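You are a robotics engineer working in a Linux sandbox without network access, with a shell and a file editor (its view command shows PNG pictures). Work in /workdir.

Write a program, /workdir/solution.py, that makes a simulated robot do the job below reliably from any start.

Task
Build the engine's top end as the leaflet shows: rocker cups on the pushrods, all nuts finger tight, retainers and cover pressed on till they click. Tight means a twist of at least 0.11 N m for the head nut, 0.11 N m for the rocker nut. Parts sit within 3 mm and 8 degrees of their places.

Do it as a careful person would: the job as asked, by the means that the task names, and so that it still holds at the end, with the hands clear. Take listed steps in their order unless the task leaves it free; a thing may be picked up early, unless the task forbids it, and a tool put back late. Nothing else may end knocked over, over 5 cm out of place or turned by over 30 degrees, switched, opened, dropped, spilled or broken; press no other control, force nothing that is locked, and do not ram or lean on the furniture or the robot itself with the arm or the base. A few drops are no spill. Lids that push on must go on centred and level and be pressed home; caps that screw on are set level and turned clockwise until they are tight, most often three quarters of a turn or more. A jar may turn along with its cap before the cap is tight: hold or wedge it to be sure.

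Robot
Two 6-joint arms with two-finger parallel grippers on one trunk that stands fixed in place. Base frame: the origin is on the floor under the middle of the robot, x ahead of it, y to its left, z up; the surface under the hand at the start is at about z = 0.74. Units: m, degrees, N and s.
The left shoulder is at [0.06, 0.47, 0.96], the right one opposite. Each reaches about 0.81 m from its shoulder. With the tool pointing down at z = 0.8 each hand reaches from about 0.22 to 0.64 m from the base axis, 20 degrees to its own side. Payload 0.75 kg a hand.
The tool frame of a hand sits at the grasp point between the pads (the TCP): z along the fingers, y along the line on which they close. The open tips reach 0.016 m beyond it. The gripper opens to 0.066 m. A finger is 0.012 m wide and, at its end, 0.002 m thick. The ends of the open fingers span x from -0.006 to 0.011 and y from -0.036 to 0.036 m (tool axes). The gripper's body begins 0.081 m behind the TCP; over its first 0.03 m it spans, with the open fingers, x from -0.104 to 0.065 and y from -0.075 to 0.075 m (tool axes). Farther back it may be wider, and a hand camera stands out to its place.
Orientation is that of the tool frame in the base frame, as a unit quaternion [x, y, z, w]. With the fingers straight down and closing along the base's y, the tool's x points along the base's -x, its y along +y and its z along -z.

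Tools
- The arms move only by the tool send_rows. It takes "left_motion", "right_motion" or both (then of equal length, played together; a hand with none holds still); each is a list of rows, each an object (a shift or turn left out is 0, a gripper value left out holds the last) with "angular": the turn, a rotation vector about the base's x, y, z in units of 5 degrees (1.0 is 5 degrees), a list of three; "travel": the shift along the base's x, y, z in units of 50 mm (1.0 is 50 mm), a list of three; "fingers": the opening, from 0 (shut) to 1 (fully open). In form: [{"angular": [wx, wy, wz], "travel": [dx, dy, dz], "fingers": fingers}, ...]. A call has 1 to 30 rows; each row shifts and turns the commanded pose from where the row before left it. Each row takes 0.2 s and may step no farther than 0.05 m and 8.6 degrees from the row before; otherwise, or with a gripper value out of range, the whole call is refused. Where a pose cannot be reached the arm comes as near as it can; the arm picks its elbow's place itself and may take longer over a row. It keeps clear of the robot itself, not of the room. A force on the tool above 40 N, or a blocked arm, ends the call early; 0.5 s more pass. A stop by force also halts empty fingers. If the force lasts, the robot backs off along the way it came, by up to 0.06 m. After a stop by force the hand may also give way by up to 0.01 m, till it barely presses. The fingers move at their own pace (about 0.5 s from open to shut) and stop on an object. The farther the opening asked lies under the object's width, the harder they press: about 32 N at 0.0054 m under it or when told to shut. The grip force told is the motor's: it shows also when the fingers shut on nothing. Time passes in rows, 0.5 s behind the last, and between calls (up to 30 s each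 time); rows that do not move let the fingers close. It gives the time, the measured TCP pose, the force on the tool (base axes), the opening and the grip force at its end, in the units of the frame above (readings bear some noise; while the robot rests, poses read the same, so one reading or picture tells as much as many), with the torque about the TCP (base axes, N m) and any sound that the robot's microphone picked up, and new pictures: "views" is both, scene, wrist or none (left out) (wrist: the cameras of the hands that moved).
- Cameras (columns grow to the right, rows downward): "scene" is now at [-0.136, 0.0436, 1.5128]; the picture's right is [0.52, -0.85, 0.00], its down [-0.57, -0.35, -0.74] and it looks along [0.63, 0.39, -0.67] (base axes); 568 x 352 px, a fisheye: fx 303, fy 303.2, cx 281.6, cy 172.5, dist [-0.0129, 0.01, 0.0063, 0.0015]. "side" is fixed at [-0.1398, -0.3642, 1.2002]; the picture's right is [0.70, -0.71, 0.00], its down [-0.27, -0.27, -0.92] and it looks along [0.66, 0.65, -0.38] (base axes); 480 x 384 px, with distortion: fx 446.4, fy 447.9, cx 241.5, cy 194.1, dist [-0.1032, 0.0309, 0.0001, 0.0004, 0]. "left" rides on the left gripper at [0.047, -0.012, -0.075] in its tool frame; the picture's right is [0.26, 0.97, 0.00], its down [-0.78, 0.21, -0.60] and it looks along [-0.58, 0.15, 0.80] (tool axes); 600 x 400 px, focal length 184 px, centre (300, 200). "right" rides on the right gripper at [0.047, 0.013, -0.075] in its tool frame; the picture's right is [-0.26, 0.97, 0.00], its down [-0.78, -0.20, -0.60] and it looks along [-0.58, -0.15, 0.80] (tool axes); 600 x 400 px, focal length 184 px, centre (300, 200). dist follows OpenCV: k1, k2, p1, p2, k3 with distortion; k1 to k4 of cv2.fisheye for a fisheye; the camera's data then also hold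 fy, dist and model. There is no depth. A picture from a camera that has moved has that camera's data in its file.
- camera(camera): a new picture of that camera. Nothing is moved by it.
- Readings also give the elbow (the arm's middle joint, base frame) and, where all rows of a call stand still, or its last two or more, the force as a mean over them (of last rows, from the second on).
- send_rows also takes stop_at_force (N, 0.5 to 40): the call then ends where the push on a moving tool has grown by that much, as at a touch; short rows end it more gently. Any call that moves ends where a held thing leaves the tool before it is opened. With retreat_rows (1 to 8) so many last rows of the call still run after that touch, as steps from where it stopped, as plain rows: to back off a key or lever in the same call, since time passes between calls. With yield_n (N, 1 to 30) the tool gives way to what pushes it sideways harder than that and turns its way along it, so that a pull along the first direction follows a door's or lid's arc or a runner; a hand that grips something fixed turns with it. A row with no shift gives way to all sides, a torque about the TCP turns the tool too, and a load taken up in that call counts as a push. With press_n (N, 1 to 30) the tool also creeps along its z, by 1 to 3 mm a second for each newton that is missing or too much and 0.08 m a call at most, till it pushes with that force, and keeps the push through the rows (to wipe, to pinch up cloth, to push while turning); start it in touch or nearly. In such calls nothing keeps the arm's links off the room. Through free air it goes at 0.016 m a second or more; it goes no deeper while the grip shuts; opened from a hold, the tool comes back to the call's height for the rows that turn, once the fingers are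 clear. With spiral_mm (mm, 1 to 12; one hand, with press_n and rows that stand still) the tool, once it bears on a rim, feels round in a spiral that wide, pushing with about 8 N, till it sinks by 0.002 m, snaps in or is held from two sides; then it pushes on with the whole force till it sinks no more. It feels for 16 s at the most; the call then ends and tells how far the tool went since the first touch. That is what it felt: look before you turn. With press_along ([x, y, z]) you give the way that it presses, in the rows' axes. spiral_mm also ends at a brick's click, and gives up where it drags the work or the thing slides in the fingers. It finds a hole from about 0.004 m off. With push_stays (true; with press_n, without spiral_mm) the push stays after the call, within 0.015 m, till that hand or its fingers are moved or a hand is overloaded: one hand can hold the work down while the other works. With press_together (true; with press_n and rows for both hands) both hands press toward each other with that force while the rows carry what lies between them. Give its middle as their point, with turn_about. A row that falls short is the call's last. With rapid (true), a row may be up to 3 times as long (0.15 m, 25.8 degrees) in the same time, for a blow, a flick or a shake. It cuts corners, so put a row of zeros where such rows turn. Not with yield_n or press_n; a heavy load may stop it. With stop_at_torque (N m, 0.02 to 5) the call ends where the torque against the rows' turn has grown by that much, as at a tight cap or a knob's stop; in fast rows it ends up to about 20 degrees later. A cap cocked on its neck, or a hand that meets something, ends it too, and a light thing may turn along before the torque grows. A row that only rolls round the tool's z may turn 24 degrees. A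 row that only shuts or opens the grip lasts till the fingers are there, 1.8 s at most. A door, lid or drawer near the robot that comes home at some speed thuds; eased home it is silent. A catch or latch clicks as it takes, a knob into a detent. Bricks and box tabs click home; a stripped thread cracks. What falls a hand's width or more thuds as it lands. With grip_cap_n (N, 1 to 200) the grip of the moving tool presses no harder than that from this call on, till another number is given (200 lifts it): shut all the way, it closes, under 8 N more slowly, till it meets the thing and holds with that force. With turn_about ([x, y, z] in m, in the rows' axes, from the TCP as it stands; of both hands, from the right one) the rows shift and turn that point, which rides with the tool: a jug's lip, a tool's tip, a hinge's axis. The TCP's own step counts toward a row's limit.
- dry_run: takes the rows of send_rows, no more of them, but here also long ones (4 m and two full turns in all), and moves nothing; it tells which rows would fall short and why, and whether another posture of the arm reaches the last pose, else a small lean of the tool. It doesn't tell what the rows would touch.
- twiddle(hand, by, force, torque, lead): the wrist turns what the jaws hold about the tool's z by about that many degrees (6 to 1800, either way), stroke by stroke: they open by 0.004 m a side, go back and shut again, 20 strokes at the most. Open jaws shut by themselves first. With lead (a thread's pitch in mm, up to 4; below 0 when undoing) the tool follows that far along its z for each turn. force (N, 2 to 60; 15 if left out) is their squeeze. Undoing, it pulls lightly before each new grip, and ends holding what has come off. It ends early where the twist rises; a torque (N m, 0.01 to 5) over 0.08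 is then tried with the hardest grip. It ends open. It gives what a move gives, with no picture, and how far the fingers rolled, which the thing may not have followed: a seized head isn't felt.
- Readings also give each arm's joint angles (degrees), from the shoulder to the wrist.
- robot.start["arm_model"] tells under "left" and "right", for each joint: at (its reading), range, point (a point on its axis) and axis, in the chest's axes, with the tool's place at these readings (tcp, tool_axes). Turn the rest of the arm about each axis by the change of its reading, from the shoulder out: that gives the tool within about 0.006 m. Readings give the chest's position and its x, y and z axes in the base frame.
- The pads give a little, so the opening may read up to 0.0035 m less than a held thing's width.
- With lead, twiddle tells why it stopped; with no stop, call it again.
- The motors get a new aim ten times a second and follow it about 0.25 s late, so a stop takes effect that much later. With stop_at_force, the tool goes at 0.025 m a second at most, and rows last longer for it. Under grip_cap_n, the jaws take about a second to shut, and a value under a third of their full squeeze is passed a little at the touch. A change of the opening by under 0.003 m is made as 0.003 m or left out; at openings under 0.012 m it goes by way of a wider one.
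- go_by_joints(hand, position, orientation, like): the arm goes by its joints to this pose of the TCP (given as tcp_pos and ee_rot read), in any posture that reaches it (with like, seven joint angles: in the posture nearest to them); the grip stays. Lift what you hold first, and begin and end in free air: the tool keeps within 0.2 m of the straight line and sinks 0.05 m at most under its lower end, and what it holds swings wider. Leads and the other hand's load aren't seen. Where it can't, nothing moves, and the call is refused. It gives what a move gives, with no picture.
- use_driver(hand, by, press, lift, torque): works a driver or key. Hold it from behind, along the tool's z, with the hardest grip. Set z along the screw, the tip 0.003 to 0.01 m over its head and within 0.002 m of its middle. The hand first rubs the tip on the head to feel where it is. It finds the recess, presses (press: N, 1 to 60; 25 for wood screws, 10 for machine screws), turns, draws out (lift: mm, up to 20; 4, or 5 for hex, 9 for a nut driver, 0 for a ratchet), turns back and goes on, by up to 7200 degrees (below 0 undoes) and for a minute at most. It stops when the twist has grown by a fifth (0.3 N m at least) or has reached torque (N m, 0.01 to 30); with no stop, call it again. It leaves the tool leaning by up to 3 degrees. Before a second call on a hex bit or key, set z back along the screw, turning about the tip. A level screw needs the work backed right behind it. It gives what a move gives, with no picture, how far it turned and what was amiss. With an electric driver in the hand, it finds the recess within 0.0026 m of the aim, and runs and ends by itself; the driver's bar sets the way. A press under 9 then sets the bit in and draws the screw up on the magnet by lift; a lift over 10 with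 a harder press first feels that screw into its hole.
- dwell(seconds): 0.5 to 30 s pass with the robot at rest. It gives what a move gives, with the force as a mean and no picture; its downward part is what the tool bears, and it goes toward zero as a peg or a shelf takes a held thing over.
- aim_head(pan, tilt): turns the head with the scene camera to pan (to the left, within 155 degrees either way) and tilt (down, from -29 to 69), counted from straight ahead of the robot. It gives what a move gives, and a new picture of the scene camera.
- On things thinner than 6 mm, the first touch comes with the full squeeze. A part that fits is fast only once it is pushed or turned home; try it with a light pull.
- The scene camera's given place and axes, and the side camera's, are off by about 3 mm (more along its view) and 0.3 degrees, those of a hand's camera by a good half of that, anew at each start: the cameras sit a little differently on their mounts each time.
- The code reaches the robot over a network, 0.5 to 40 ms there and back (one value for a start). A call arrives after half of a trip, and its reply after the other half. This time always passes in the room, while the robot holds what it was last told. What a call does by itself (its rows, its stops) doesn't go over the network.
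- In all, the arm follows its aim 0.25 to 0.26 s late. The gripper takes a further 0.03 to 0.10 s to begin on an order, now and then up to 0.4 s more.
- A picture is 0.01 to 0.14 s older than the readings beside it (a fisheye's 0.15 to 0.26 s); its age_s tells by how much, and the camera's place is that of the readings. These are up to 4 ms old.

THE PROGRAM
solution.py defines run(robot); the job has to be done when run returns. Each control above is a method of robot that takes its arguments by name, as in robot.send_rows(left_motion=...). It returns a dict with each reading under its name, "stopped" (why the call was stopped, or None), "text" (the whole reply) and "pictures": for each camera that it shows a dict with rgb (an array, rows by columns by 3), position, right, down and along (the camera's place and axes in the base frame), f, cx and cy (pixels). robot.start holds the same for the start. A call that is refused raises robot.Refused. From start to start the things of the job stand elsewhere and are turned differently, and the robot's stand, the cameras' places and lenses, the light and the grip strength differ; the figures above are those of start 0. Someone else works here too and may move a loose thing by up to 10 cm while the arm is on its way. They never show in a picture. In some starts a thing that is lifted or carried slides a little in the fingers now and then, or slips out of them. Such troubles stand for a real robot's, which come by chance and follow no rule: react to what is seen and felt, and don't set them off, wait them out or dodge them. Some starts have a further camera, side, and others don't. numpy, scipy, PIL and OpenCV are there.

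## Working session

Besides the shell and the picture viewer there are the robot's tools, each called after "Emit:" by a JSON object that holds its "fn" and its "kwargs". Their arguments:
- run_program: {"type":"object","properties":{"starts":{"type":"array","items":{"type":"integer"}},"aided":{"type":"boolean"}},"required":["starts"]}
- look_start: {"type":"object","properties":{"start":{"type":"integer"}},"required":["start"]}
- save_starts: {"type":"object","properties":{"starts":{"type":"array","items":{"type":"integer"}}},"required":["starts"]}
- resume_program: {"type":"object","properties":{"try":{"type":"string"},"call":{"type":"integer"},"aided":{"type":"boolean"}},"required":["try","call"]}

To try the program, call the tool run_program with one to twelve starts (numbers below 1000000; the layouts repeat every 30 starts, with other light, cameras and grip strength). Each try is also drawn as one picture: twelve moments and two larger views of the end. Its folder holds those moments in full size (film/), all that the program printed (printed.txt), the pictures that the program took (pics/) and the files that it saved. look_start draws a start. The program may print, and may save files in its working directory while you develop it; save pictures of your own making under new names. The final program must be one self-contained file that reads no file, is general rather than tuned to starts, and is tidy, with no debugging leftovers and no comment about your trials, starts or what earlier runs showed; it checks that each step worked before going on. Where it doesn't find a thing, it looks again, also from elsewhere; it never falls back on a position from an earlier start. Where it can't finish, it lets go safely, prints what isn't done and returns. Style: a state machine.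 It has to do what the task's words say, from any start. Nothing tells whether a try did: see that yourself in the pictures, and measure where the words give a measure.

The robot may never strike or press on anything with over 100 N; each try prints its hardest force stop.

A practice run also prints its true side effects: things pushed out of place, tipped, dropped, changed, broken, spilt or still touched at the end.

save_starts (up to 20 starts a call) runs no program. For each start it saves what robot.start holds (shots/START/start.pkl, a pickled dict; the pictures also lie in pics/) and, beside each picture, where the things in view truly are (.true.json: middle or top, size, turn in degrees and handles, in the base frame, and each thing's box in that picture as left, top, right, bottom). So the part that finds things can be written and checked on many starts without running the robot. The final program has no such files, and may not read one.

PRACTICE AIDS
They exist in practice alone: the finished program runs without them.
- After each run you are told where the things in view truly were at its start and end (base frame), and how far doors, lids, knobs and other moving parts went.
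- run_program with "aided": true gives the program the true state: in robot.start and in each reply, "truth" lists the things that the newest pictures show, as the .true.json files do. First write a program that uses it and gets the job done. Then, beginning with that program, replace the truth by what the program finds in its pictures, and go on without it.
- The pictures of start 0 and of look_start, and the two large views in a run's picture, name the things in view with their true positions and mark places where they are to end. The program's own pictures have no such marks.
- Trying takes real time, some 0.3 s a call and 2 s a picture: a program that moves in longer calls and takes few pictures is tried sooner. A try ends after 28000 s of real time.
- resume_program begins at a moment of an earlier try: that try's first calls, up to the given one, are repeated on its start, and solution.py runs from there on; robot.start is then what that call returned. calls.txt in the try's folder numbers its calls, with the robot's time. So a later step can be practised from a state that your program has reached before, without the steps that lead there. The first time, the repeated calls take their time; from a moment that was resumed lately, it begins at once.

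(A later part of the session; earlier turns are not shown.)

```bash
cd /workdir; cat src/a_math.py src/b_shape.py src/c_parts.py
```

```text
import math

import cv2
import numpy as np
from scipy.spatial.transform import Rotation

# ------------------------------------------------------------------ poses (mm, radians)

DEG = math.pi / 180
UP = np.array([0.0, 0.0, 1.0])
norm = np.linalg.norm


def unit(v):
    return np.asarray(v, float) / (norm(v) + 1e-12)


def spin(vector):
    return cv2.Rodrigues(np.asarray(vector, float))[0]


def spin_vector(matrix):
    return Rotation.from_matrix(matrix).as_rotvec()


def frame(origin=(0, 0, 0), axes=np.eye(3)):
    pose = np.eye(4)
    pose[:3, :3], pose[:3, 3] = axes, origin
    return pose


def flat(x=0.0, y=0.0, z=0.0, yaw=0.0):
    return frame((x, y, z), spin((0, 0, yaw)))


def inverse(pose):
    return frame(-pose[:3, :3].T @ pose[:3, 3], pose[:3, :3].T)


def carry(pose, points):
    return np.asarray(points, float) @ pose[:3, :3].T + pose[:3, 3]


def heading(pose):
    return math.atan2(pose[1, 0], pose[0, 0])


def facing(tool):
    """The heading toward which the hand's camera looks."""
    return math.atan2(-tool[0, 1], tool[1, 1])


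def wrap(angle, period=2 * math.pi):
    return (angle + period / 2) % period - period / 2


def difference(pose, other):
    """The shift and the turn, in the outer frame, that lead from other to pose."""
    return np.r_[pose[:3, 3] - other[:3, 3], spin_vector(pose[:3, :3] @ other[:3, :3].T)]


def nudged(pose, change):
    return frame(pose[:3, 3] + change[:3], spin(change[3:]) @ pose[:3, :3])


def lean(pose):
    return math.acos(min(1.0, max(-1.0, pose[2, 2])))


def adjoint(pose):
    """Turns a motion given in a body's own frame into the same motion in the outer frame."""
    (x, y, z), axes = pose[:3, 3], pose[:3, :3]
    result = np.zeros((6, 6))
    result[:3, :3] = result[3:, 3:] = axes
    result[:3, 3:] = np.array([[0, -z, y], [z, 0, -x], [-y, x, 0]]) @ axes
    return result


def raised(pose, height):
    return frame(pose[:3, 3] + height * UP, pose[:3, :3])


def slack(shift, turn, about=np.eye(4)):
    """Columns of one-sigma motions of a body: shifts (mm) along and turns (degrees)
    round the axes of the frame `about`, which is given in the body's own frame."""
    axes, origin = about[:3, :3], about[:3, 3]
    columns = [np.r_[axes[:, i] * s, 0, 0, 0] for i, s in enumerate(np.broadcast_to(shift, 3)) if s]
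    columns += [np.r_[np.cross(origin, axes[:, i]), axes[:, i]] * t * DEG
                for i, t in enumerate(np.broadcast_to(turn, 3)) if t]
    return np.array(columns).T


def moved(pose, motion):
    """The pose after a small motion given in the body's own frame."""
    half = spin(motion[3:] / 2)
    return pose @ frame(half @ motion[:3], half @ half)


# ------------------------------------------------------------------ shapes


class Shape:
    """What a camera can see of a thing (edges, outlines of upright cylinders) and the room it fills."""

    def __init__(self):
        self.edges = np.zeros((0, 7))      # point, direction, length
        self.outlines = np.zeros((0, 6))   # point on the axis, radius, side, length
        self.boxes = []                    # pose, half sizes
        self.cylinders = []                # x, y, radius, bottom, top

    def line(self, a, b, step=3.0):
        a, b = np.array(a, float), np.array(b, float)
        length = norm(b - a)
        n = int(length / step + 0.63) or 1
        points = a + np.outer((np.arange(n) + 0.5) / n, b - a)
        self.edges = np.r_[self.edges, np.c_[points, np.tile(np.r_[unit(b - a), length / n], (n, 1))]]
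        return self

    def path(self, corners, z, step=3.0):
        for a, b in zip(corners, list(corners[1:]) + [corners[0]]):
            self.line((*a, z), (*b, z), step)
        return self

    def rectangle(self, x0, x1, y0, y1, z, step=3.0):
        return self.path([(x0, y0), (x1, y0), (x1, y1), (x0, y1)], z, step)

    def ring(self, x, y, z, r, n=14):
        a = (np.arange(n) + 0.5) * 2 * math.pi / n
        c, s = np.cos(a), np.sin(a)
        self.edges = np.r_[self.edges, np.c_[x + r * c, y + r * s, z + 0 * a, -s, c, 0 * a, 0 * a + 2 * math.pi * r / n]]
        return self

    def solid(self, x0, x1, y0, y1, z0, z1):
        self.boxes.append((flat((x0 + x1) / 2, (y0 + y1) / 2, (z0 + z1) / 2), np.array([x1 - x0, y1 - y0, z1 - z0]) / 2))
        return self

    def box(self, x0, x1, y0, y1, z0, z1, step=3.0, foot=True):
        self.solid(x0, x1, y0, y1, z0, z1).rectangle(x0, x1, y0, y1, z1, step)
        if foot:
            self.rectangle(x0, x1, y0, y1, z0, step)
        if z1 - z0 > 12:
            for x in (x0, x1):
                for y in (y0, y1):
                    self.line((x, y, z0), (x, y, z1), step)
        return self

    def rod(self, x, y, r, z0, z1, top=True, foot=False, step=2.0):
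        self.cylinders.append((x, y, r, z0, z1))
        n = int((z1 - z0) / step + 0.63) or 1
        for side in (-1, 1):
            rows = [(x, y, z0 + (i + 0.5) * (z1 - z0) / n, r, side, (z1 - z0) / n) for i in range(n)]
            self.outlines = np.r_[self.outlines, rows]
        for z, wanted in ((z1, top), (z0, foot)):
            if wanted:
                self.ring(x, y, z, r, 12 if r < 5.2 else 24)
        return self

    def add(self, other, pose=np.eye(4), seen=True):
        """Takes in another shape that stands upright at pose."""
        if seen:
            e, o = other.edges, other.outlines
            self.edges = np.r_[self.edges, np.c_[carry(pose, e[:, :3]), e[:, 3:6] @ pose[:3, :3].T, e[:, 6]]]
            self.outlines = np.r_[self.outlines, np.c_[carry(pose, o[:, :3]), o[:, 3:]]]
        self.boxes += [(pose @ p, h) for p, h in other.boxes]
        for x, y, r, z0, z1 in other.cylinders:
            x, y, z = carry(pose, (x, y, z0))
            self.cylinders.append((x, y, r, z, z + z1 - z0))
        return self

    def contour(self, eye):
        """Points, directions and lengths of all edges and outlines, as seen from eye."""
        o = self.outlines
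        away = eye[:2] - o[:, :2]
        far = np.maximum(norm(away, axis=1), 1e-6)
        angle = np.arctan2(away[:, 1], away[:, 0]) + o[:, 4] * np.arccos(np.minimum(o[:, 3] / far, 1))
        points = o[:, :3] + o[:, 3:4] * np.c_[np.cos(angle), np.sin(angle), 0 * angle]
        return (np.r_[self.edges[:, :3], points], np.r_[self.edges[:, 3:6], np.tile(UP, (len(o), 1))],
                np.r_[self.edges[:, 6], o[:, 5] * (far > 1.3 * o[:, 3])])

    def hides(self, eye, points, grow=-0.3):
        """Which of the points lie behind this shape, seen from eye."""
        hidden = np.zeros(len(points), bool)
        for pose, half in self.boxes:
            start = (eye - pose[:3, 3]) @ pose[:3, :3]
            ray = (points - eye) @ pose[:3, :3] + 1e-9
            a, b = (-half - grow - start) / ray, (half + grow - start) / ray
            enter, leave = np.minimum(a, b).max(1), np.maximum(a, b).min(1)
            hidden |= (enter < leave) & (enter < 1) & (leave > 0)
        if self.cylinders:
            x, y, r, z0, z1 = np.array(self.cylinders).T
            ray = (points - eye)[:, :, None] + 1e-9
            dx, dy = eye[0] - x, eye[1] - y
            aa = ray[:, 0] ** 2 + ray[:, 1] ** 2
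            bb = (ray[:, 0] * dx + ray[:, 1] * dy) / aa
            root = np.sqrt(np.maximum(bb ** 2 - (dx ** 2 + dy ** 2 - (r + grow) ** 2) / aa, 0))
            a, b = (z0 - grow - eye[2]) / ray[:, 2], (z1 + grow - eye[2]) / ray[:, 2]
            enter, leave = np.maximum(-bb - root, np.minimum(a, b)), np.minimum(-bb + root, np.maximum(a, b))
            hidden |= ((enter < leave) & (enter < 1) & (leave > 0)).any(1)
        return hidden

    def skin(self):
        """Points on the edges of its solids."""
        points = [np.zeros((0, 3))]
        for pose, half in self.boxes:
            grid = np.stack(np.meshgrid(*[np.linspace(-h, h, int(h / 8) + 2) for h in half]), -1).reshape(-1, 3)
            points.append(carry(pose, grid[(abs(grid) > half - 1e-6).sum(1) >= 2]))
        a = np.arange(8) * math.pi / 4
        for x, y, r, z0, z1 in self.cylinders:
            points += [np.c_[x + r * np.cos(a), y + r * np.sin(a), 0 * a + z] for z in np.linspace(z0, z1, int((z1 - z0) / 15) + 2)]
        return np.concatenate(points)

    def distance(self, points):
        """How far each point is from the shape; below zero inside it."""
        best = np.full(len(points), 1e6)
        for pose, half in self.boxes:
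            d = abs((points - pose[:3, 3]) @ pose[:3, :3]) - half
            best = np.minimum(best, norm(np.maximum(d, 0), axis=1) + np.minimum(d.max(1), 0))
        for x, y, r, z0, z1 in self.cylinders:
            d = np.c_[np.hypot(points[:, 0] - x, points[:, 1] - y) - r, abs(points[:, 2] - (z0 + z1) / 2) - (z1 - z0) / 2]
            best = np.minimum(best, norm(np.maximum(d, 0), axis=1) + np.minimum(d.max(1), 0))
        return best

# ------------------------------------------------------------------ the kit
# The engine's parts share their axes: x along the long side, y toward the pushrods, z up from the part's foot.

TABLE = 740.0
STUDS = [(-54, -43), (54, 43), (54, -43), (-54, 43)]
DOWEL_HOLES = [(-54, -10), (54, -10)]
VALVES = [(-21.2, -24.2), (21.2, -24.2)]
ROCKER_STUDS = [(-21.2, 0), (21.2, 0)]
PUSHROD_HOLES = [(-21.1, 26.3), (21.1, 26.3)]
DECK = 82.0
STUD = 41.2
HEAD = 30.3


def hexagon(radius):
    return [(radius * math.cos(i * math.pi / 3), radius * math.sin(i * math.pi / 3)) for i in range(6)]


def block_shape():
    """Its origin lies on the deck."""
    shape = Shape().solid(-62, 62, -52, 52, -75, 0).rectangle(-62, 62, -52, 52, 0, 4).ring(0, -15, 0, 28.1, 40)
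    shape.solid(-68.9, 68.9, -57.8, 57.8, -63, -9.5).rectangle(-68.9, 68.9, -57.8, 57.8, -9.5, 4)
    shape.solid(-88.8, 88.8, -74.2, 74.2, -DECK, -74.9).rectangle(-88.8, 88.8, -74.2, 74.2, -74.9, 5)
    for x, y in STUDS:
        shape.rod(x, y, 3.6, 0, STUD).ring(math.copysign(79.3, x), math.copysign(64.3, y), -69.9, 4.7)
    for x, y in DOWEL_HOLES:
        shape.ring(x, y, 0, 5.2)
    for x, y in PUSHROD_HOLES:
        shape.ring(x, y, 0, 3.7)
    return shape


def gasket_shape():
    shape = Shape().rectangle(-62, 62, -52, 52, 2).ring(0, -15, 2, 27.5, 40)
    shape.solid(-62, 62, 12.5, 52, 0, 2).solid(-62, 62, -52, -42.5, 0, 2)
    shape.solid(-62, -27.5, -52, 52, 0, 2).solid(27.5, 62, -52, 52, 0, 2)
    for holes, radius in ((STUDS, 4.7), (DOWEL_HOLES, 5.4), (PUSHROD_HOLES, 4.95)):
        for x, y in holes:
            shape.ring(x, y, 2, radius)
    return shape


def head_shape():
    top = Shape().solid(-69, 69, -58, 58, -HEAD + 2, -0.5).rectangle(-69, 69, -58, 58, -0.5, 4)
    top.solid(-62, 62, -52, 52, -HEAD, 0).solid(-11, 11, -66, -57, -27, -5)
    top.solid(-34.3, 34.3, -41, 41, 0, 5.4).rectangle(-34.3, 34.3, -41, 41, 5.4).box(-28.1, 28.1, -8, 8, 5.4, 24.2, foot=False)
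    for holes, z, radius in ((STUDS, 0.3, 4.75), (DOWEL_HOLES, 0.3, 5.45), (PUSHROD_HOLES, 5.5, 3.7)):
        for x, y in holes:
            top.ring(x, y, z, radius)
    for x, y in ROCKER_STUDS:
        top.rod(x, y, 6.05, 24.2, 41.8).rod(x, y, 2.9, 41.8, 57.9)
    for x, y in VALVES:
        top.rod(x, y, 6.2, 5.4, 12.6, foot=True).rod(x, y, 2.85, 12.6, 37.5)
    return Shape().add(top, flat(z=HEAD))


def nut_shape(radius, bore, height, flange=0.0):
    shape = Shape().path(hexagon(radius), height, 2).path(hexagon(bore), height, 2)
    shape.cylinders.append((0, 0, radius * 0.87, 0, height))
    for x, y in hexagon(radius):
        shape.line((x, y, 2 if flange else 0), (x, y, height), 2)
    return shape.ring(0, 0, 0.8, flange, 20) if flange else shape.path(hexagon(radius), 0, 2)


def rocker_shape():
    shape = Shape().ring(0, 0, 12, 3.15).ring(0, 0, 12, 7.45, 20).ring(0, 25.1, 12, 7.4, 16).ring(0, 25.1, 15, 3.9)
    for side in (-1, 1):
        for z in (0, 12):
            shape.line((side * 6.4, -6, z), (side * 3.5, -30.9, z), 2).line((side * 6.4, 6, z), (side * 6.1, 21, z), 2)
    shape.line((-3.5, -30.9, 12), (3.5, -30.9, 12), 2)
    shape.cylinders += [(0, 0, 7.4, 0, 12), (0, 25.1, 7.4, 0, 12), (0, 25.1, 3.9, 0, 15)]
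    return shape.solid(-3.5, 3.5, -30.9, 0, 0, 12).solid(-4.8, 4.8, -18, 0, 0, 12).solid(-6.1, 6.1, -7, 25, 0, 12)


def tray_shape():
    """Its origin lies on the board, in the middle of the row of head nuts."""
    shape = Shape().rectangle(-120.6, 126.5, -29.4, 207, 0, 6).solid(-120.6, 126.5, -29.4, 207, -10, 0)
    return shape.box(8, 113, 159.7, 200, 0, 34.7, 4).box(-111.8, -12, 159.4, 197, 0, 7, 4, foot=False)


def leaflet_shape():
    """Its origin lies in the middle of the lower edge; it leans back toward y."""
    shape = Shape()
    corners = [(-210, 0, 0), (210, 0, 0), (210, 145, 262), (-210, 145, 262)]
    for a, b in zip(corners, corners[1:] + corners[:1]):
        shape.line(a, b, 8)
    shape.boxes.append((frame((0, 75, 129), spin((math.atan2(262, 145), 0, 0))), np.array([210, 150, 0.5])))
    return shape


def disc(radius, z, inner=0.0):
    """Points spread over a level disc or ring."""
    i = np.arange(24)
    r = np.sqrt(inner ** 2 + (radius ** 2 - inner ** 2) * (i + 0.5) / 24)
    return np.c_[r * np.cos(2.4 * i), r * np.sin(2.4 * i), 0 * r + z]


class Kind:
    """A sort of thing: how it looks, and how the fingers take it."""

    def __init__(self, name, shape, height, period=None, rest=0.0, tints=(), width=0.0, closings=None,
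                 at=(0.0, 0.0), low=0.0, pinch=(3.3, 15.0), spare=12.0, force=200, tilt=0, weight=0.0, pitch=0.0, clicks=False, rise=30.0):
        self.name, self.shape, self.height = name, shape, height
        self.skin = shape.skin()
        self.period = period and period * DEG    # the turn after which it looks the same; None if it is round
        self.rest = rest                         # height of its origin over the table, where it is laid out
        self.tints = tints                       # colour, points that show it, weight
        self.width = width                       # between the pads
        self.closings = closings                 # headings of the line on which the fingers close; None for any
        self.at = np.array([*at, 0.0])           # the middle of the grip, seen from above
        self.low = low                           # how far over its origin the fingertips stay
        self.pinch = np.array([pinch[0], 0.0, pinch[1]])    # the point of the tool that comes over or on that middle
        self.spare = spare                       # the fingers come this much wider than the part
        self.force = force
        self.tilt = tilt                         # the best lean of the hand, in degrees
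        self.weight = weight
        self.rise = rise                         # that frees it from what it stands in
        self.pitch = pitch                       # of its thread
        self.clicks = clicks                     # it is pressed on till it clicks


BLOCK = Kind("block", block_shape(), STUD, 360, DECK, [("metal", disc(50, 0), 1), ("blue", disc(95, -75, 70), 4)])
TRAY = Kind("tray", tray_shape(), 35, 360, 10, [("wood", disc(115, 0), 1)], at=(3, 89))
LEAFLET = Kind("leaflet", leaflet_shape(), 262, 360, 0, [("paper", disc(60, 40) * (2.5, 0.3, 1), 1)])
STAND = Kind("stand", Shape().solid(-60, 60, -50, 50, -14, 6), 6, 180, 14)
GASKET = Kind("gasket", gasket_shape(), 2, 360, 14, [("copper", disc(55, 2), 1)],
              39.5, (90, 270), (0, 32.25), -3.5, (3.0, 12.0), 9.0, 14)
CYLINDER_HEAD = Kind("head", head_shape(), 89, 360, 0, [("metal", disc(60, HEAD), 1), ("table", disc(110, 0, 90), 0.5)],
                     55.5, (0, 180), (0, -1.5), HEAD + 8, (3.3, 12.0), 11.0, tilt=32, weight=7.0)
COVER = Kind("cover", Shape().box(-38, 38, -44, 44, 0, 74).rod(0, 0, 14, 74, 88.8, foot=True), 88.8, 180, 0,
             [("red", disc(40, 55), 1)], 28, low=75.5, pinch=(2.0, 10.0), spare=16.0, clicks=True)
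DOWEL = Kind("dowel", Shape().rod(0, 0, 4.9, 0.6, 19.2, top=False, foot=True).ring(0, 0, 20, 4.25, 16), 20, width=10, low=11)
HEAD_NUT = Kind("head nut", nut_shape(7.35, 4.85, 22, 8.55), 22, 60, width=13, closings=range(30, 360, 60), low=7, pinch=(0.0, 8.0), pitch=1.25)
SPRING = Kind("spring", Shape().rod(0, 0, 9.5, 0, 21, foot=True).ring(0, 0, 21, 7.7, 20), 22, width=19.5, low=9, pinch=(2.5, 10.0))
RETAINER = Kind("retainer", Shape().rod(0, 0, 9.9, 0, 7.8, foot=True).ring(0, 0, 7.8, 3.5), 8, width=19.8, low=3.5, clicks=True)
PUSHROD = Kind("pushrod", Shape().rod(0, 0, 2.9, 0, 109, foot=True, step=3), 109, width=6, low=85, pinch=(3.0, 7.0), spare=14.0, rise=50.0)
ROCKER = Kind("rocker", rocker_shape(), 15, 360, width=14.9, closings=(0, 180), low=2.5, pinch=(3.0, 12.0), spare=11.0)
ROCKER_NUT = Kind("rocker nut", nut_shape(7.95, 3.55, 14), 14, 60, width=13.8, closings=range(30, 360, 60), low=3, pinch=(0.0, 10.0), pitch=1.0)

TRAY_PLACES = {
    DOWEL: [(-87, 180), (-37, 180)],
    HEAD_NUT: [(-87, 0), (-29, 0), (29, 0), (87, 0)],
    SPRING: [(-87, 120), (-37, 120)],
    RETAINER: [(-87, 60), (-37, 60)],
    PUSHROD: [(33, 180), (88, 180)],
    ROCKER: [(23, 90.7), (68, 90.7)],
    ROCKER_NUT: [(110, 60), (110, 120)],
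}

# ------------------------------------------------------------------ the hand (tool frame)

OPEN = 66.0
TIP = 15.6
TIP_CORNERS = np.array([(-1.5, 0, TIP), (8.2, 0, TIP)])


def finger_section(z):
    """Back and front of a finger at z, and where its inner and outer face lie beyond half the gap."""
    up = TIP - z
    return -1.5 - 0.35 * up, 8.2 + 0.207 * up, 0.094 * up, 2.2 + 0.42 * up


def finger_points(levels):
    sections = [(finger_section(z), z) for z in levels]
    return np.array([(x, y, z) for (back, front, inner, outer), z in sections
                     for x in np.linspace(back, front, 4) for y in (inner, outer)])


FINGER = finger_points((TIP, 12, 8, 4, 0, -5, -10, -16, -22, -29, -36, -44, -55))
KNUCKLE = np.array([(x, y, z) for y in (7, 17, 27) for x, z in
                    ((22, -43), (28, -45), (32, -52), (31, -59), (26, -64), (26, -70), (-27, -70), (-27, -55))], float)
BODY = np.r_[np.mgrid[-104:66:13, -75:76:15, -81:-80].reshape(3, -1).T,
             np.array([(x, y, z) for z in (-110, -150, -190) for x in (-104, -50, 10, 65) for y in (-75, 0, 75)]),
             np.array([(x, y, z) for x, z in ((35, -70), (48, -66), (62, -62), (72, -80)) for y in (-34, -12, 10)])]


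def both_sides(points, gap):
    return [(points + (0, gap / 2, 0)) * (1, side, 1) for side in (-1, 1)]


def hand_points(gap):
    """Points all over the hand, and the room that each of them stands for."""
    points = np.concatenate(both_sides(FINGER, gap) + both_sides(KNUCKLE, gap) + [BODY])
    return points, np.interp(points[:, 2], (-70, -36, 0), (10, 3, 0))


def finger_shape(gap):
    """The edges of the fingers that the hand's camera sees against the room."""
    shape = Shape()
    for side in (-1, 1):
        y = gap / 2
        shape.line((-1.5, side * y, TIP), (8.2, side * y, TIP), 1.5)
        shape.line((-1.5, side * y, TIP), (-19.2, side * (y + 4.75), -35), 2.5)
        shape.line((8.2, side * (y + 2.2), TIP), (16.0, side * (y + 18.05), -22), 2.5)
    return shape


def pointing(yaw, tilt=0.0, roll=0.0):
    """Tool axes with the fingers down, the camera looking toward yaw, and the fingers leaning that way by tilt."""
    return spin(yaw * UP) @ spin((0, -tilt, 0)) @ spin((roll, 0, 0)) @ np.diag([-1.0, 1.0, -1.0])
```

```bash
cd /workdir; cat src/d_vision.py src/e_arm.py
```

```text
# ------------------------------------------------------------------ seeing


# Log ratios against the table: red to green, brightness, blue to green; and how much they scatter.
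TINTS = {
    "table": ((0.0, -0.1, 0.0), (0.06, 0.35, 0.05)),
    "copper": ((0.5, 0.0, -0.25), (0.12, 0.3, 0.09)),
    "metal": ((0.11, 0.1, 0.14), (0.07, 0.3, 0.05)),
    "wood": ((0.24, 0.38, -0.13), (0.08, 0.25, 0.07)),
    "red": ((1.0, -0.6, 0.06), (0.25, 0.4, 0.12)),
    "blue": ((-0.12, -0.25, 0.44), (0.13, 0.35, 0.12)),
    "paper": ((0.07, 0.65, 0.16), (0.07, 0.13, 0.06)),
    "dark": ((0.2, -0.9, 0.16), (0.1, 0.3, 0.07)),
}


def sample(image, where):
    """Values of an image at an array of (column, row) places."""
    grid = np.ascontiguousarray(where, np.float32).reshape(len(where), -1, 2)
    values = cv2.remap(image, grid, None, cv2.INTER_LINEAR, borderMode=cv2.BORDER_CONSTANT)
    return values.reshape(where.shape[:-1] + image.shape[2:])


class Fit:
    """Where a shape was found: its pose in the camera's frame, and how well it fits."""

    def __init__(self, pose, offset, spread, support, length):
        self.pose = pose
        self.offset = offset      # from the guess, in sigmas
        self.spread = spread      # covariance of the offset
        self.support = support    # share of the visible outline that the picture bears out
        self.length = length      # of the visible outline, in pixels
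        self.evidence = (support - 0.25) * length


class Picture:
    def __init__(self, data):
        self.rgb = np.asarray(data["rgb"])
        self.focal = np.array([data["f"], data.get("fy", data["f"])], float)
        self.centre = np.array([data["cx"], data["cy"]], float) - 0.5
        self.fisheye = np.array(data["dist"], float) if data.get("model") == "fisheye" else None
        axes = Rotation.from_matrix(np.array([data["right"], data["down"], data["along"]]).T).as_matrix()
        self.pose = frame(np.array(data["position"]) * 1000, axes)
        self.free = np.zeros(self.rgb.shape[:2], np.uint8)
        self.free[2:-2, 2:-2] = 1
        self.colour = cv2.GaussianBlur(self.rgb.astype(np.float32), (0, 0), 0.6)
        self.du = cv2.Scharr(self.colour, cv2.CV_32F, 1, 0, scale=1 / 32)
        self.dv = cv2.Scharr(self.colour, cv2.CV_32F, 0, 1, scale=1 / 32)
        uu, vv, uv = (self.du ** 2).sum(2), (self.dv ** 2).sum(2), (self.du * self.dv).sum(2)
        self.faint = max(3.0, 2.5 * float(np.sqrt(np.percentile(uu + vv, 40))))
        self.grain = np.dstack([uu - vv, 2 * uv]) / (uu + vv + 4 * self.faint ** 2)[..., None]

    def project(self, points):
        z = np.maximum(points[..., 2:], 1.0)
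        xy = points[..., :2] / z
        if self.fisheye is not None:
            r = np.maximum(norm(xy, axis=-1, keepdims=True), 1e-9)
            t = np.arctan(r)
            xy = xy / r * t * np.polyval(np.r_[self.fisheye[::-1], 1], t * t)
        return xy * self.focal + self.centre

    def is_free(self, pixels):
        return sample(self.free, np.round(pixels)[:, None])[:, 0] > 0

    def cover(self, points, margin=2):
        """Takes the convex body round these points out of the picture's use."""
        corners = np.round(np.clip(self.project(points), -4000, 4000)).astype(np.int32)
        hull = cv2.convexHull(corners)
        cv2.fillConvexPoly(self.free, hull, 0)
        cv2.polylines(self.free, [hull], True, 0, 2 * margin)

    def outline(self, shape, pose, screens=(), anywhere=False):
        """The visible contour points of a shape at pose: their places, their directions, and their pixel lengths."""
        eye = inverse(pose)[:3, 3]
        points, directions, lengths = shape.contour(eye)
        seen = carry(pose, points)
        pixels = self.project(seen)
        keep = np.flatnonzero((seen[:, 2] > 15) & (lengths > 0) & (self.is_free(pixels) | anywhere))
        if len(keep):
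            keep = keep[~shape.hides(eye, points[keep])]
        for screen, place in screens:
            back = inverse(place)
            keep = keep[~screen.hides(back[:3, 3], carry(back, seen[keep]), 0.8)]
        ahead = self.project(carry(pose, points[keep] + directions[keep] * 0.1))
        return points[keep], directions[keep], norm(ahead - pixels[keep], axis=1) * 10 * lengths[keep]

    def linearise(self, pose, points, directions, motions):
        """Pixels, normals there, and how the pixels move with each of the motions."""
        pixels = self.project(carry(pose, points))
        along = self.project(carry(pose, points + directions * 0.1)) - pixels
        normals = along[:, ::-1] * (1, -1) / (norm(along, axis=1, keepdims=True) + 1e-9)
        flow = [(self.project(carry(pose, points + 1e-3 * (m[:3] + np.cross(m[3:], points)))) - pixels) * 1e3 for m in motions.T]
        return pixels, normals, np.stack(flow, 2)

    def nearest_edges(self, pixels, normals, reach):
        """For each pixel: how far along its normal the likeliest edge lies, and how clear that is (0 to 1)."""
        steps = np.arange(-reach - 0.5, reach + 0.6, 0.5)
        where = pixels[:, None] + steps[:, None] * normals[:, None]
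        du, dv = sample(self.du, where), sample(self.dv, where)
        nu, nv = normals[:, 0, None, None], normals[:, 1, None, None]
        across, along = norm(du * nu + dv * nv, axis=2), norm(du * nv - dv * nu, axis=2)
        before, here, after = across[:, :-2], across[:, 1:-1], across[:, 2:]
        clear = np.maximum(here ** 2 - 3 * along[:, 1:-1] ** 2, 0) / (here ** 2 + 2 * self.faint ** 2)
        clear *= (here >= before) & (here > after)
        place = steps[1:-1] + np.clip(0.25 * (after - before) / (2 * here - before - after + 1e-6), -0.25, 0.25)
        best = (clear * here ** 0.3 * np.exp(-(place / reach) ** 2)).argmax(1)
        rows = np.arange(len(pixels))
        return place[rows, best], clear[rows, best]

    def refine(self, shape, guess, motions, offset, screens=(), reaches=(3.0, 2.5, 2.0, 1.5)):
        """Draws the shape on to the edges near it."""
        for i, reach in enumerate(reaches):
            pose = moved(guess, motions @ offset)
            if i % 2 == 0:
                points, directions, lengths = self.outline(shape, pose, screens)
                if len(points) < 6:
                    return Fit(pose, offset, np.eye(len(offset)), 0.0, 0.0)
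                share = np.minimum(lengths, 4.0)
            pixels, normals, flow = self.linearise(pose, points, directions, motions)
            slope = np.einsum("ni,nik->nk", normals, flow)
            gap, clear = self.nearest_edges(pixels, normals, reach)
            step = np.zeros(len(offset))
            for width in (0.7 * reach, 0.45 * reach, 0.35 * reach):
                weight = share * clear / (1 + ((gap - slope @ step) / width) ** 2) ** 2
                sureness = (slope.T * weight) @ slope + np.eye(len(offset))
                step = np.linalg.solve(sureness, slope.T @ (weight * gap) - offset)
            offset = offset + step
        support = share @ (np.minimum(1.5 * clear, 1) * np.exp(-(gap - slope @ step) ** 2)) / share.sum()
        return Fit(moved(guess, motions @ offset), offset, np.linalg.inv(sureness), support, share.sum())

    def candidates(self, shape, guess, motions, screens, count):
        """Offsets, within three sigma of the guess, at which the shape's outline runs with the picture's edges."""
        points, directions, lengths = self.outline(shape, guess, screens)
        if len(points) < 6:
            return []
        pick = np.linspace(0, len(points) - 1, min(len(points), 260)).astype(int)
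        share = np.minimum(lengths[pick], 4.0)
        share /= share.sum()
        pixels, normals, flow = self.linearise(guess, points[pick], directions[pick], motions)
        doubled = np.c_[normals[:, 0] ** 2 - normals[:, 1] ** 2, 2 * normals[:, 0] * normals[:, 1]] * share[:, None]
        slope = np.einsum("ni,nik->nk", normals, flow)
        sizes, ways = np.linalg.eigh((slope.T * share) @ slope)
        sizes, ways = np.sqrt(np.maximum(sizes[::-1], 1e-9)), ways[:, ::-1]
        grain = cv2.GaussianBlur(self.grain * self.free[..., None], (0, 0), 0.8)
        beam = np.zeros((1, len(sizes)))
        for i in np.flatnonzero(sizes > 0.4):
            n = min(int(3 * sizes[i] / 1.2), 24)
            steps = np.linspace(-3, 3, 2 * n + 1) if n else np.zeros(1)
            beam = (beam[:, None] + steps[:, None] * ways[:, i]).reshape(-1, len(sizes))
            beam = beam[norm(beam, axis=1) < 3.8]
            if i:
                where = pixels + np.einsum("nik,bk->bni", flow, beam, optimize=True)
                score = (sample(grain, where) * doubled).sum((1, 2)) - 0.003 * (beam ** 2).sum(1)
                beam = beam[np.argsort(-score)[:150]]
        chosen = []
        for offset in beam:
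            if len(chosen) < count and all(norm((offset - c) @ ways * sizes) > 2.2 for c in chosen):
                chosen.append(offset)
        return chosen

    def fit(self, shape, guess, motions, screens=(), count=4):
        """The best pose of a shape near a guess; motions are the one-sigma ways in which the guess may be wrong."""
        offsets = [np.zeros(motions.shape[1])] + self.candidates(shape, guess, motions, screens, count)
        fits = [self.refine(shape, guess, motions, offset, screens) for offset in offsets]
        length = max(f.length for f in fits)
        best = max(fits, key=lambda f: f.evidence - 0.004 * length * f.offset @ f.offset)
        return self.refine(shape, guess, motions, best.offset, screens, (2.0, 1.5))

    def tints(self, table):
        """For each colour in TINTS, how likely each pixel is to show it; table lists points that lie mostly on the table."""
        level = np.log(self.colour + 12)
        tint = level - level[..., 1:2] * (1, 0, 1)
        pixels = self.project(table)
        seen = sample(tint, pixels[self.is_free(pixels)][:, None])[:, 0]
        green = seen[:, 0] + seen[:, 2]
        tint -= np.median(seen[(green < np.percentile(green, 60)) & (seen[:, 0] < np.percentile(seen[:, 0], 50))], axis=0)
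        odds = {name: np.exp(-0.5 * (((tint - middle) / width) ** 2).sum(2)) for name, (middle, width) in TINTS.items()}
        total = sum(odds.values()) + 0.02
        return {name: (value / total).astype(np.float32) for name, value in odds.items()}

    def sweep(self, shape, camera, guess, span, step, yaws):
        """For each yaw, the pose near a guess at which the shape's outline runs best with the picture's edges; the best first."""
        shifts = np.mgrid[-span:span + 0.1:step, -span:span + 0.1:step, 0:1].reshape(3, -1).T
        grain = cv2.GaussianBlur(self.grain * self.free[..., None], (0, 0), 0.8)
        back, found = inverse(camera), []
        for yaw in yaws:
            pose = frame(guess[:3, 3], spin(yaw * UP) @ guess[:3, :3])
            points, directions, lengths = self.outline(shape, back @ pose, anywhere=True)
            if len(points) < 6:
                continue
            pick = np.linspace(0, len(points) - 1, min(len(points), 200)).astype(int)
            _, normals, _ = self.linearise(back @ pose, points[pick], directions[pick], np.eye(6)[:, :1])
            share = np.minimum(lengths[pick], 4.0)
            doubled = np.c_[normals[:, 0] ** 2 - normals[:, 1] ** 2, 2 * normals[:, 0] * normals[:, 1]] * share[:, None]
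            where = self.project(carry(back @ pose, points[pick]) + (shifts @ back[:3, :3].T)[:, None])
            score = (sample(grain, where) * doubled).sum((1, 2)) / share.sum()
            found.append((score.max(), frame(pose[:3, 3] + shifts[score.argmax()], pose[:3, :3])))
        return sorted(found, key=lambda f: -f[0])
# ------------------------------------------------------------------ the arm

MOVING = [0, 1, 3, 4, 5, 6]
WRIST = 200.0    # from the wrist's middle to the grasp point
REACH = 596.0    # from the shoulder to the wrist, short of a straight elbow


class Chain:
    """The joints of the left arm, as the robot describes them."""

    def __init__(self, start):
        model = start["arm_model"]["left"]
        chest = frame(np.array(start["chest position"]) * 1000)
        self.rest = np.radians(model["at"])[MOVING]
        self.limits = np.radians(model["range"])[MOVING]
        self.points = carry(chest, np.array(model["point"])[MOVING] * 1000)
        self.axes = np.array([unit(model["axis"][j]) for j in MOVING])
        self.tool = chest @ frame(np.array(model["tcp"]) * 1000, Rotation.from_matrix(np.array(model["tool_axes"]).T).as_matrix())
        self.shoulder = self.points[1]

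    def forward(self, q):
        """The tool's pose, and the motion that each joint gives it (base frame, about the grasp point)."""
        turn, shift, points, axes = np.eye(3), np.zeros(3), np.zeros((6, 3)), np.zeros((6, 3))
        for j in range(6):
            points[j], axes[j] = turn @ self.points[j] + shift, turn @ self.axes[j]
            turn = turn @ spin(self.axes[j] * (q[j] - self.rest[j]))
            shift = points[j] - turn @ self.points[j]
        pose = frame(shift, turn) @ self.tool
        return pose, np.c_[np.cross(axes, pose[:3, 3] - points), axes].T

    def pose(self, q):
        return self.forward(q)[0]

    def loads(self, q):
        """How hard the hand's weight turns each joint: the lever, in units of 0.3 m."""
        pose, motions = self.forward(q)
        return -(motions[2] + np.cross(motions[3:].T, -120 * pose[:3, 2])[:, 2]) / 300

    def seed(self, pose):
        """Joint angles with the elbow up that bring the tool near to pose."""
        away = pose[:3, 3] - WRIST * pose[:3, 2] - self.shoulder
        bearing = math.atan2(away[1], away[0])
        bend = math.acos(min(norm(away) / 606, 0.99))
        rise = math.atan2(away[2], norm(away[:2]))
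        return np.array([-bearing, 78.7 * DEG - bend - rise, 11.3 * DEG + 2 * bend, 0, 90 * DEG + rise - bend, wrap(facing(pose) - bearing)])


class Stiction:
    """How far the aim of each joint must lead before the joint follows; learnt from every free move."""

    def __init__(self, chain):
        self.chain = chain
        self.payload = 0.0
        self.terms = np.radians([[0, 0.2, -0.3, 0, -0.1, 0],         # sag
                                 [0, -1.0, 0, 0, -0.1, 0],           # sag by the hand's weight
                                 [0, -0.3, -0.2, -1.0, -0.7, 0],     # sag by the payload
                                 [0.15, 0.45, 0.4, 0.15, 0.3, 0.2],  # friction
                                 [0, 0.5, 0.1, 0, 0.1, 0],           # friction by the hand's weight
                                 [0, 0.1, 0.05, 0.2, 0.1, 0]]).T     # friction by the payload
        sizes = [(0.3, 0.4, 0.2 if j < 3 else 0.8, 0.2, 0.25, 0.1 if j < 3 else 0.3) for j in range(6)]
        self.spread = np.array([np.diag(np.radians(size) ** 2) for size in sizes])

    def features(self, q, ways):
        loads, torques = self.chain.loads(q), -self.payload * self.chain.forward(q)[1][2] / 1000
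        return np.c_[np.ones(6), loads, torques, ways, ways * abs(loads), ways * abs(torques)]

    def lead(self, q, ways):
        return (self.features(q, ways) * self.terms).sum(1)

    def learn(self, q, ways, leads):
        self.spread += np.diag(np.radians([0.04, 0.005, 0, 0.02, 0.005, 0]) ** 2)
        for j, feature in enumerate(self.features(q, ways)):
            if ways[j]:
                gain = self.spread[j] @ feature / (feature @ self.spread[j] @ feature + (0.15 * DEG) ** 2)
                self.terms[j] += gain * (leads[j] - feature @ self.terms[j])
                self.spread[j] -= np.outer(gain, feature @ self.spread[j])


class Arm:
    """Moves the left arm by its joint angles, leading each joint's aim through its friction."""

    def __init__(self, robot):
        self.robot = robot
        self.chain = Chain(robot.start)
        self.stiction = Stiction(self.chain)
        self.clicks = 0
        self.take(robot.start)
        self.aim = self.q.copy()
        self.owed = np.zeros(6)    # what each joint was asked for and has not yet followed

    def take(self, reply):
        """Notes a reply; the rounded joint angles are sharpened with the tool's pose."""
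        q = np.radians(reply["left_joint angles"])[MOVING]
        read = frame(np.array(reply["left_tcp_pos"]) * 1000, Rotation.from_quat(reply["left_ee_rot"]).as_matrix())
        pose, motions = self.chain.forward(q)
        weights = np.r_[np.full(3, 1 / 0.06), np.full(3, 1 / (0.06 * DEG))]
        slope = np.r_[motions * weights[:, None], np.eye(6) / (0.04 * DEG)]
        self.q = q + np.linalg.lstsq(slope, np.r_[difference(read, pose) * weights, np.zeros(6)], rcond=None)[0]
        self.reply = reply
        self.gap = reply["left_finger_gap"] * 1000
        self.clicks += any(sound in str(reply.get("heard")) for sound in ("snap", "click"))
        return reply

    def rows(self, aims):
        rows, last = [], self.chain.pose(self.aim)
        for aim in aims:
            step = difference(self.chain.pose(aim), last)
            parts = int(max(norm(step[:3]) / 46, norm(step[3:]) / (8 * DEG))) + 1
            for share in np.arange(1, parts + 1) / parts:
                pose = self.chain.pose(self.aim + share * (aim - self.aim))
                step, last = difference(pose, last), pose
                rows.append({"travel": (step[:3] / 50).tolist(), "angular": (step[3:] / (5 * DEG)).tolist()})
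            self.aim = aim
        return rows

    def send(self, rows, look=False, **options):
        """Tells whether the rows ran to their end."""
        for first in range(0, len(rows), 30):
            views = "wrist" if look and first + 30 >= len(rows) else "none"
            reply = self.take(self.robot.send_rows(left_motion=rows[first:first + 30], views=views, **options))
            if reply["stopped"] or "out of reach" in reply["text"]:
                self.relax()
                return False
        return True

    def relax(self):
        """Aims the arm where it stands, so that it presses on nothing and its aim is known."""
        self.aim, self.owed = self.q + self.stiction.lead(self.q, np.zeros(6)), np.zeros(6)
        pose = self.chain.pose(self.aim)
        self.take(self.robot.go_by_joints(hand="left", position=(pose[:3, 3] / 1000).tolist(),
                                          orientation=Rotation.from_matrix(pose[:3, :3]).as_quat().tolist(),
                                          like=np.insert(np.degrees(self.q), 2, 0.0).tolist()))

    def follow(self, path, opening=None, look=False, free=True):
        """Runs through a list of joint angles, one for each row; free says that the hand will touch nothing."""
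        path, ways, aims = np.r_[[self.q], path], np.zeros(6), []
        fine = (np.ptp(path, axis=0) < 0.6 * DEG) & (self.owed * (path[-1] - path[0]) > 0)
        extra = self.owed * fine
        for q, step in zip(path[1:], np.diff(path, axis=0)):
            ways = np.where(abs(step) > 1e-5, np.sign(step), ways)
            if not aims:
                aims.append(self.q + self.stiction.lead(self.q, 0.8 * ways))
            aims.append(q + self.stiction.lead(q, ways) + extra)
        rows = self.rows(aims) + [{}]
        if opening is not None:
            rows[len(rows) // 3]["fingers"] = opening / OPEN
        if not self.send(rows, look):
            return False
        stuck = free & (abs(self.q - path[0]) < 0.04 * DEG)
        self.owed = stuck * np.clip(extra + 0.7 * (path[-1] - self.q), -0.3 * DEG, 0.3 * DEG)
        if free:
            turned = ((self.q - path) * ways).max(0) > 0.15 * DEG
            asked = ((path[-1] - path) * ways).max(0) > 0.3 * DEG
            self.stiction.learn(self.q, ways * (turned | asked), self.aim - self.q)
        return True

    def fingers(self, opening, look=False, **options):
        self.send([{"fingers": opening / OPEN}], look, **options)

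    def press(self, force, **options):
        """Pushes straight down, and lets up again."""
        self.take(self.robot.send_rows(left_motion=[{}] * 10, press_n=force, press_along=[0, 0, -1], views="none", **options))
        self.relax()

    def roll(self, angle, sink=0.0, opening=None, look=False, **options):
        """Turns the last joint alone to an angle, after opening the fingers or letting the aim sink."""
        motions = self.chain.forward(self.aim)[1]
        rows = [] if opening is None else [{"fingers": opening / OPEN}]
        rows += self.rows([self.aim - sink * np.linalg.solve(motions, np.eye(6)[2])] if sink else [])
        turn = angle - self.aim[5]
        count = int(abs(turn) / (23 * DEG)) + 1
        rows += [{"angular": (self.chain.forward(self.aim)[1][3:, 5] * turn / count / (5 * DEG)).tolist()}] * count
        self.aim = np.r_[self.aim[:5], angle]
        return self.send(rows + [{}] * 2, look, **options)

    def twist(self):
        """How hard the last joint turns clockwise."""
        return np.array(self.reply["left_ft_torque"]) @ self.chain.forward(self.q)[1][3:, 5]
```

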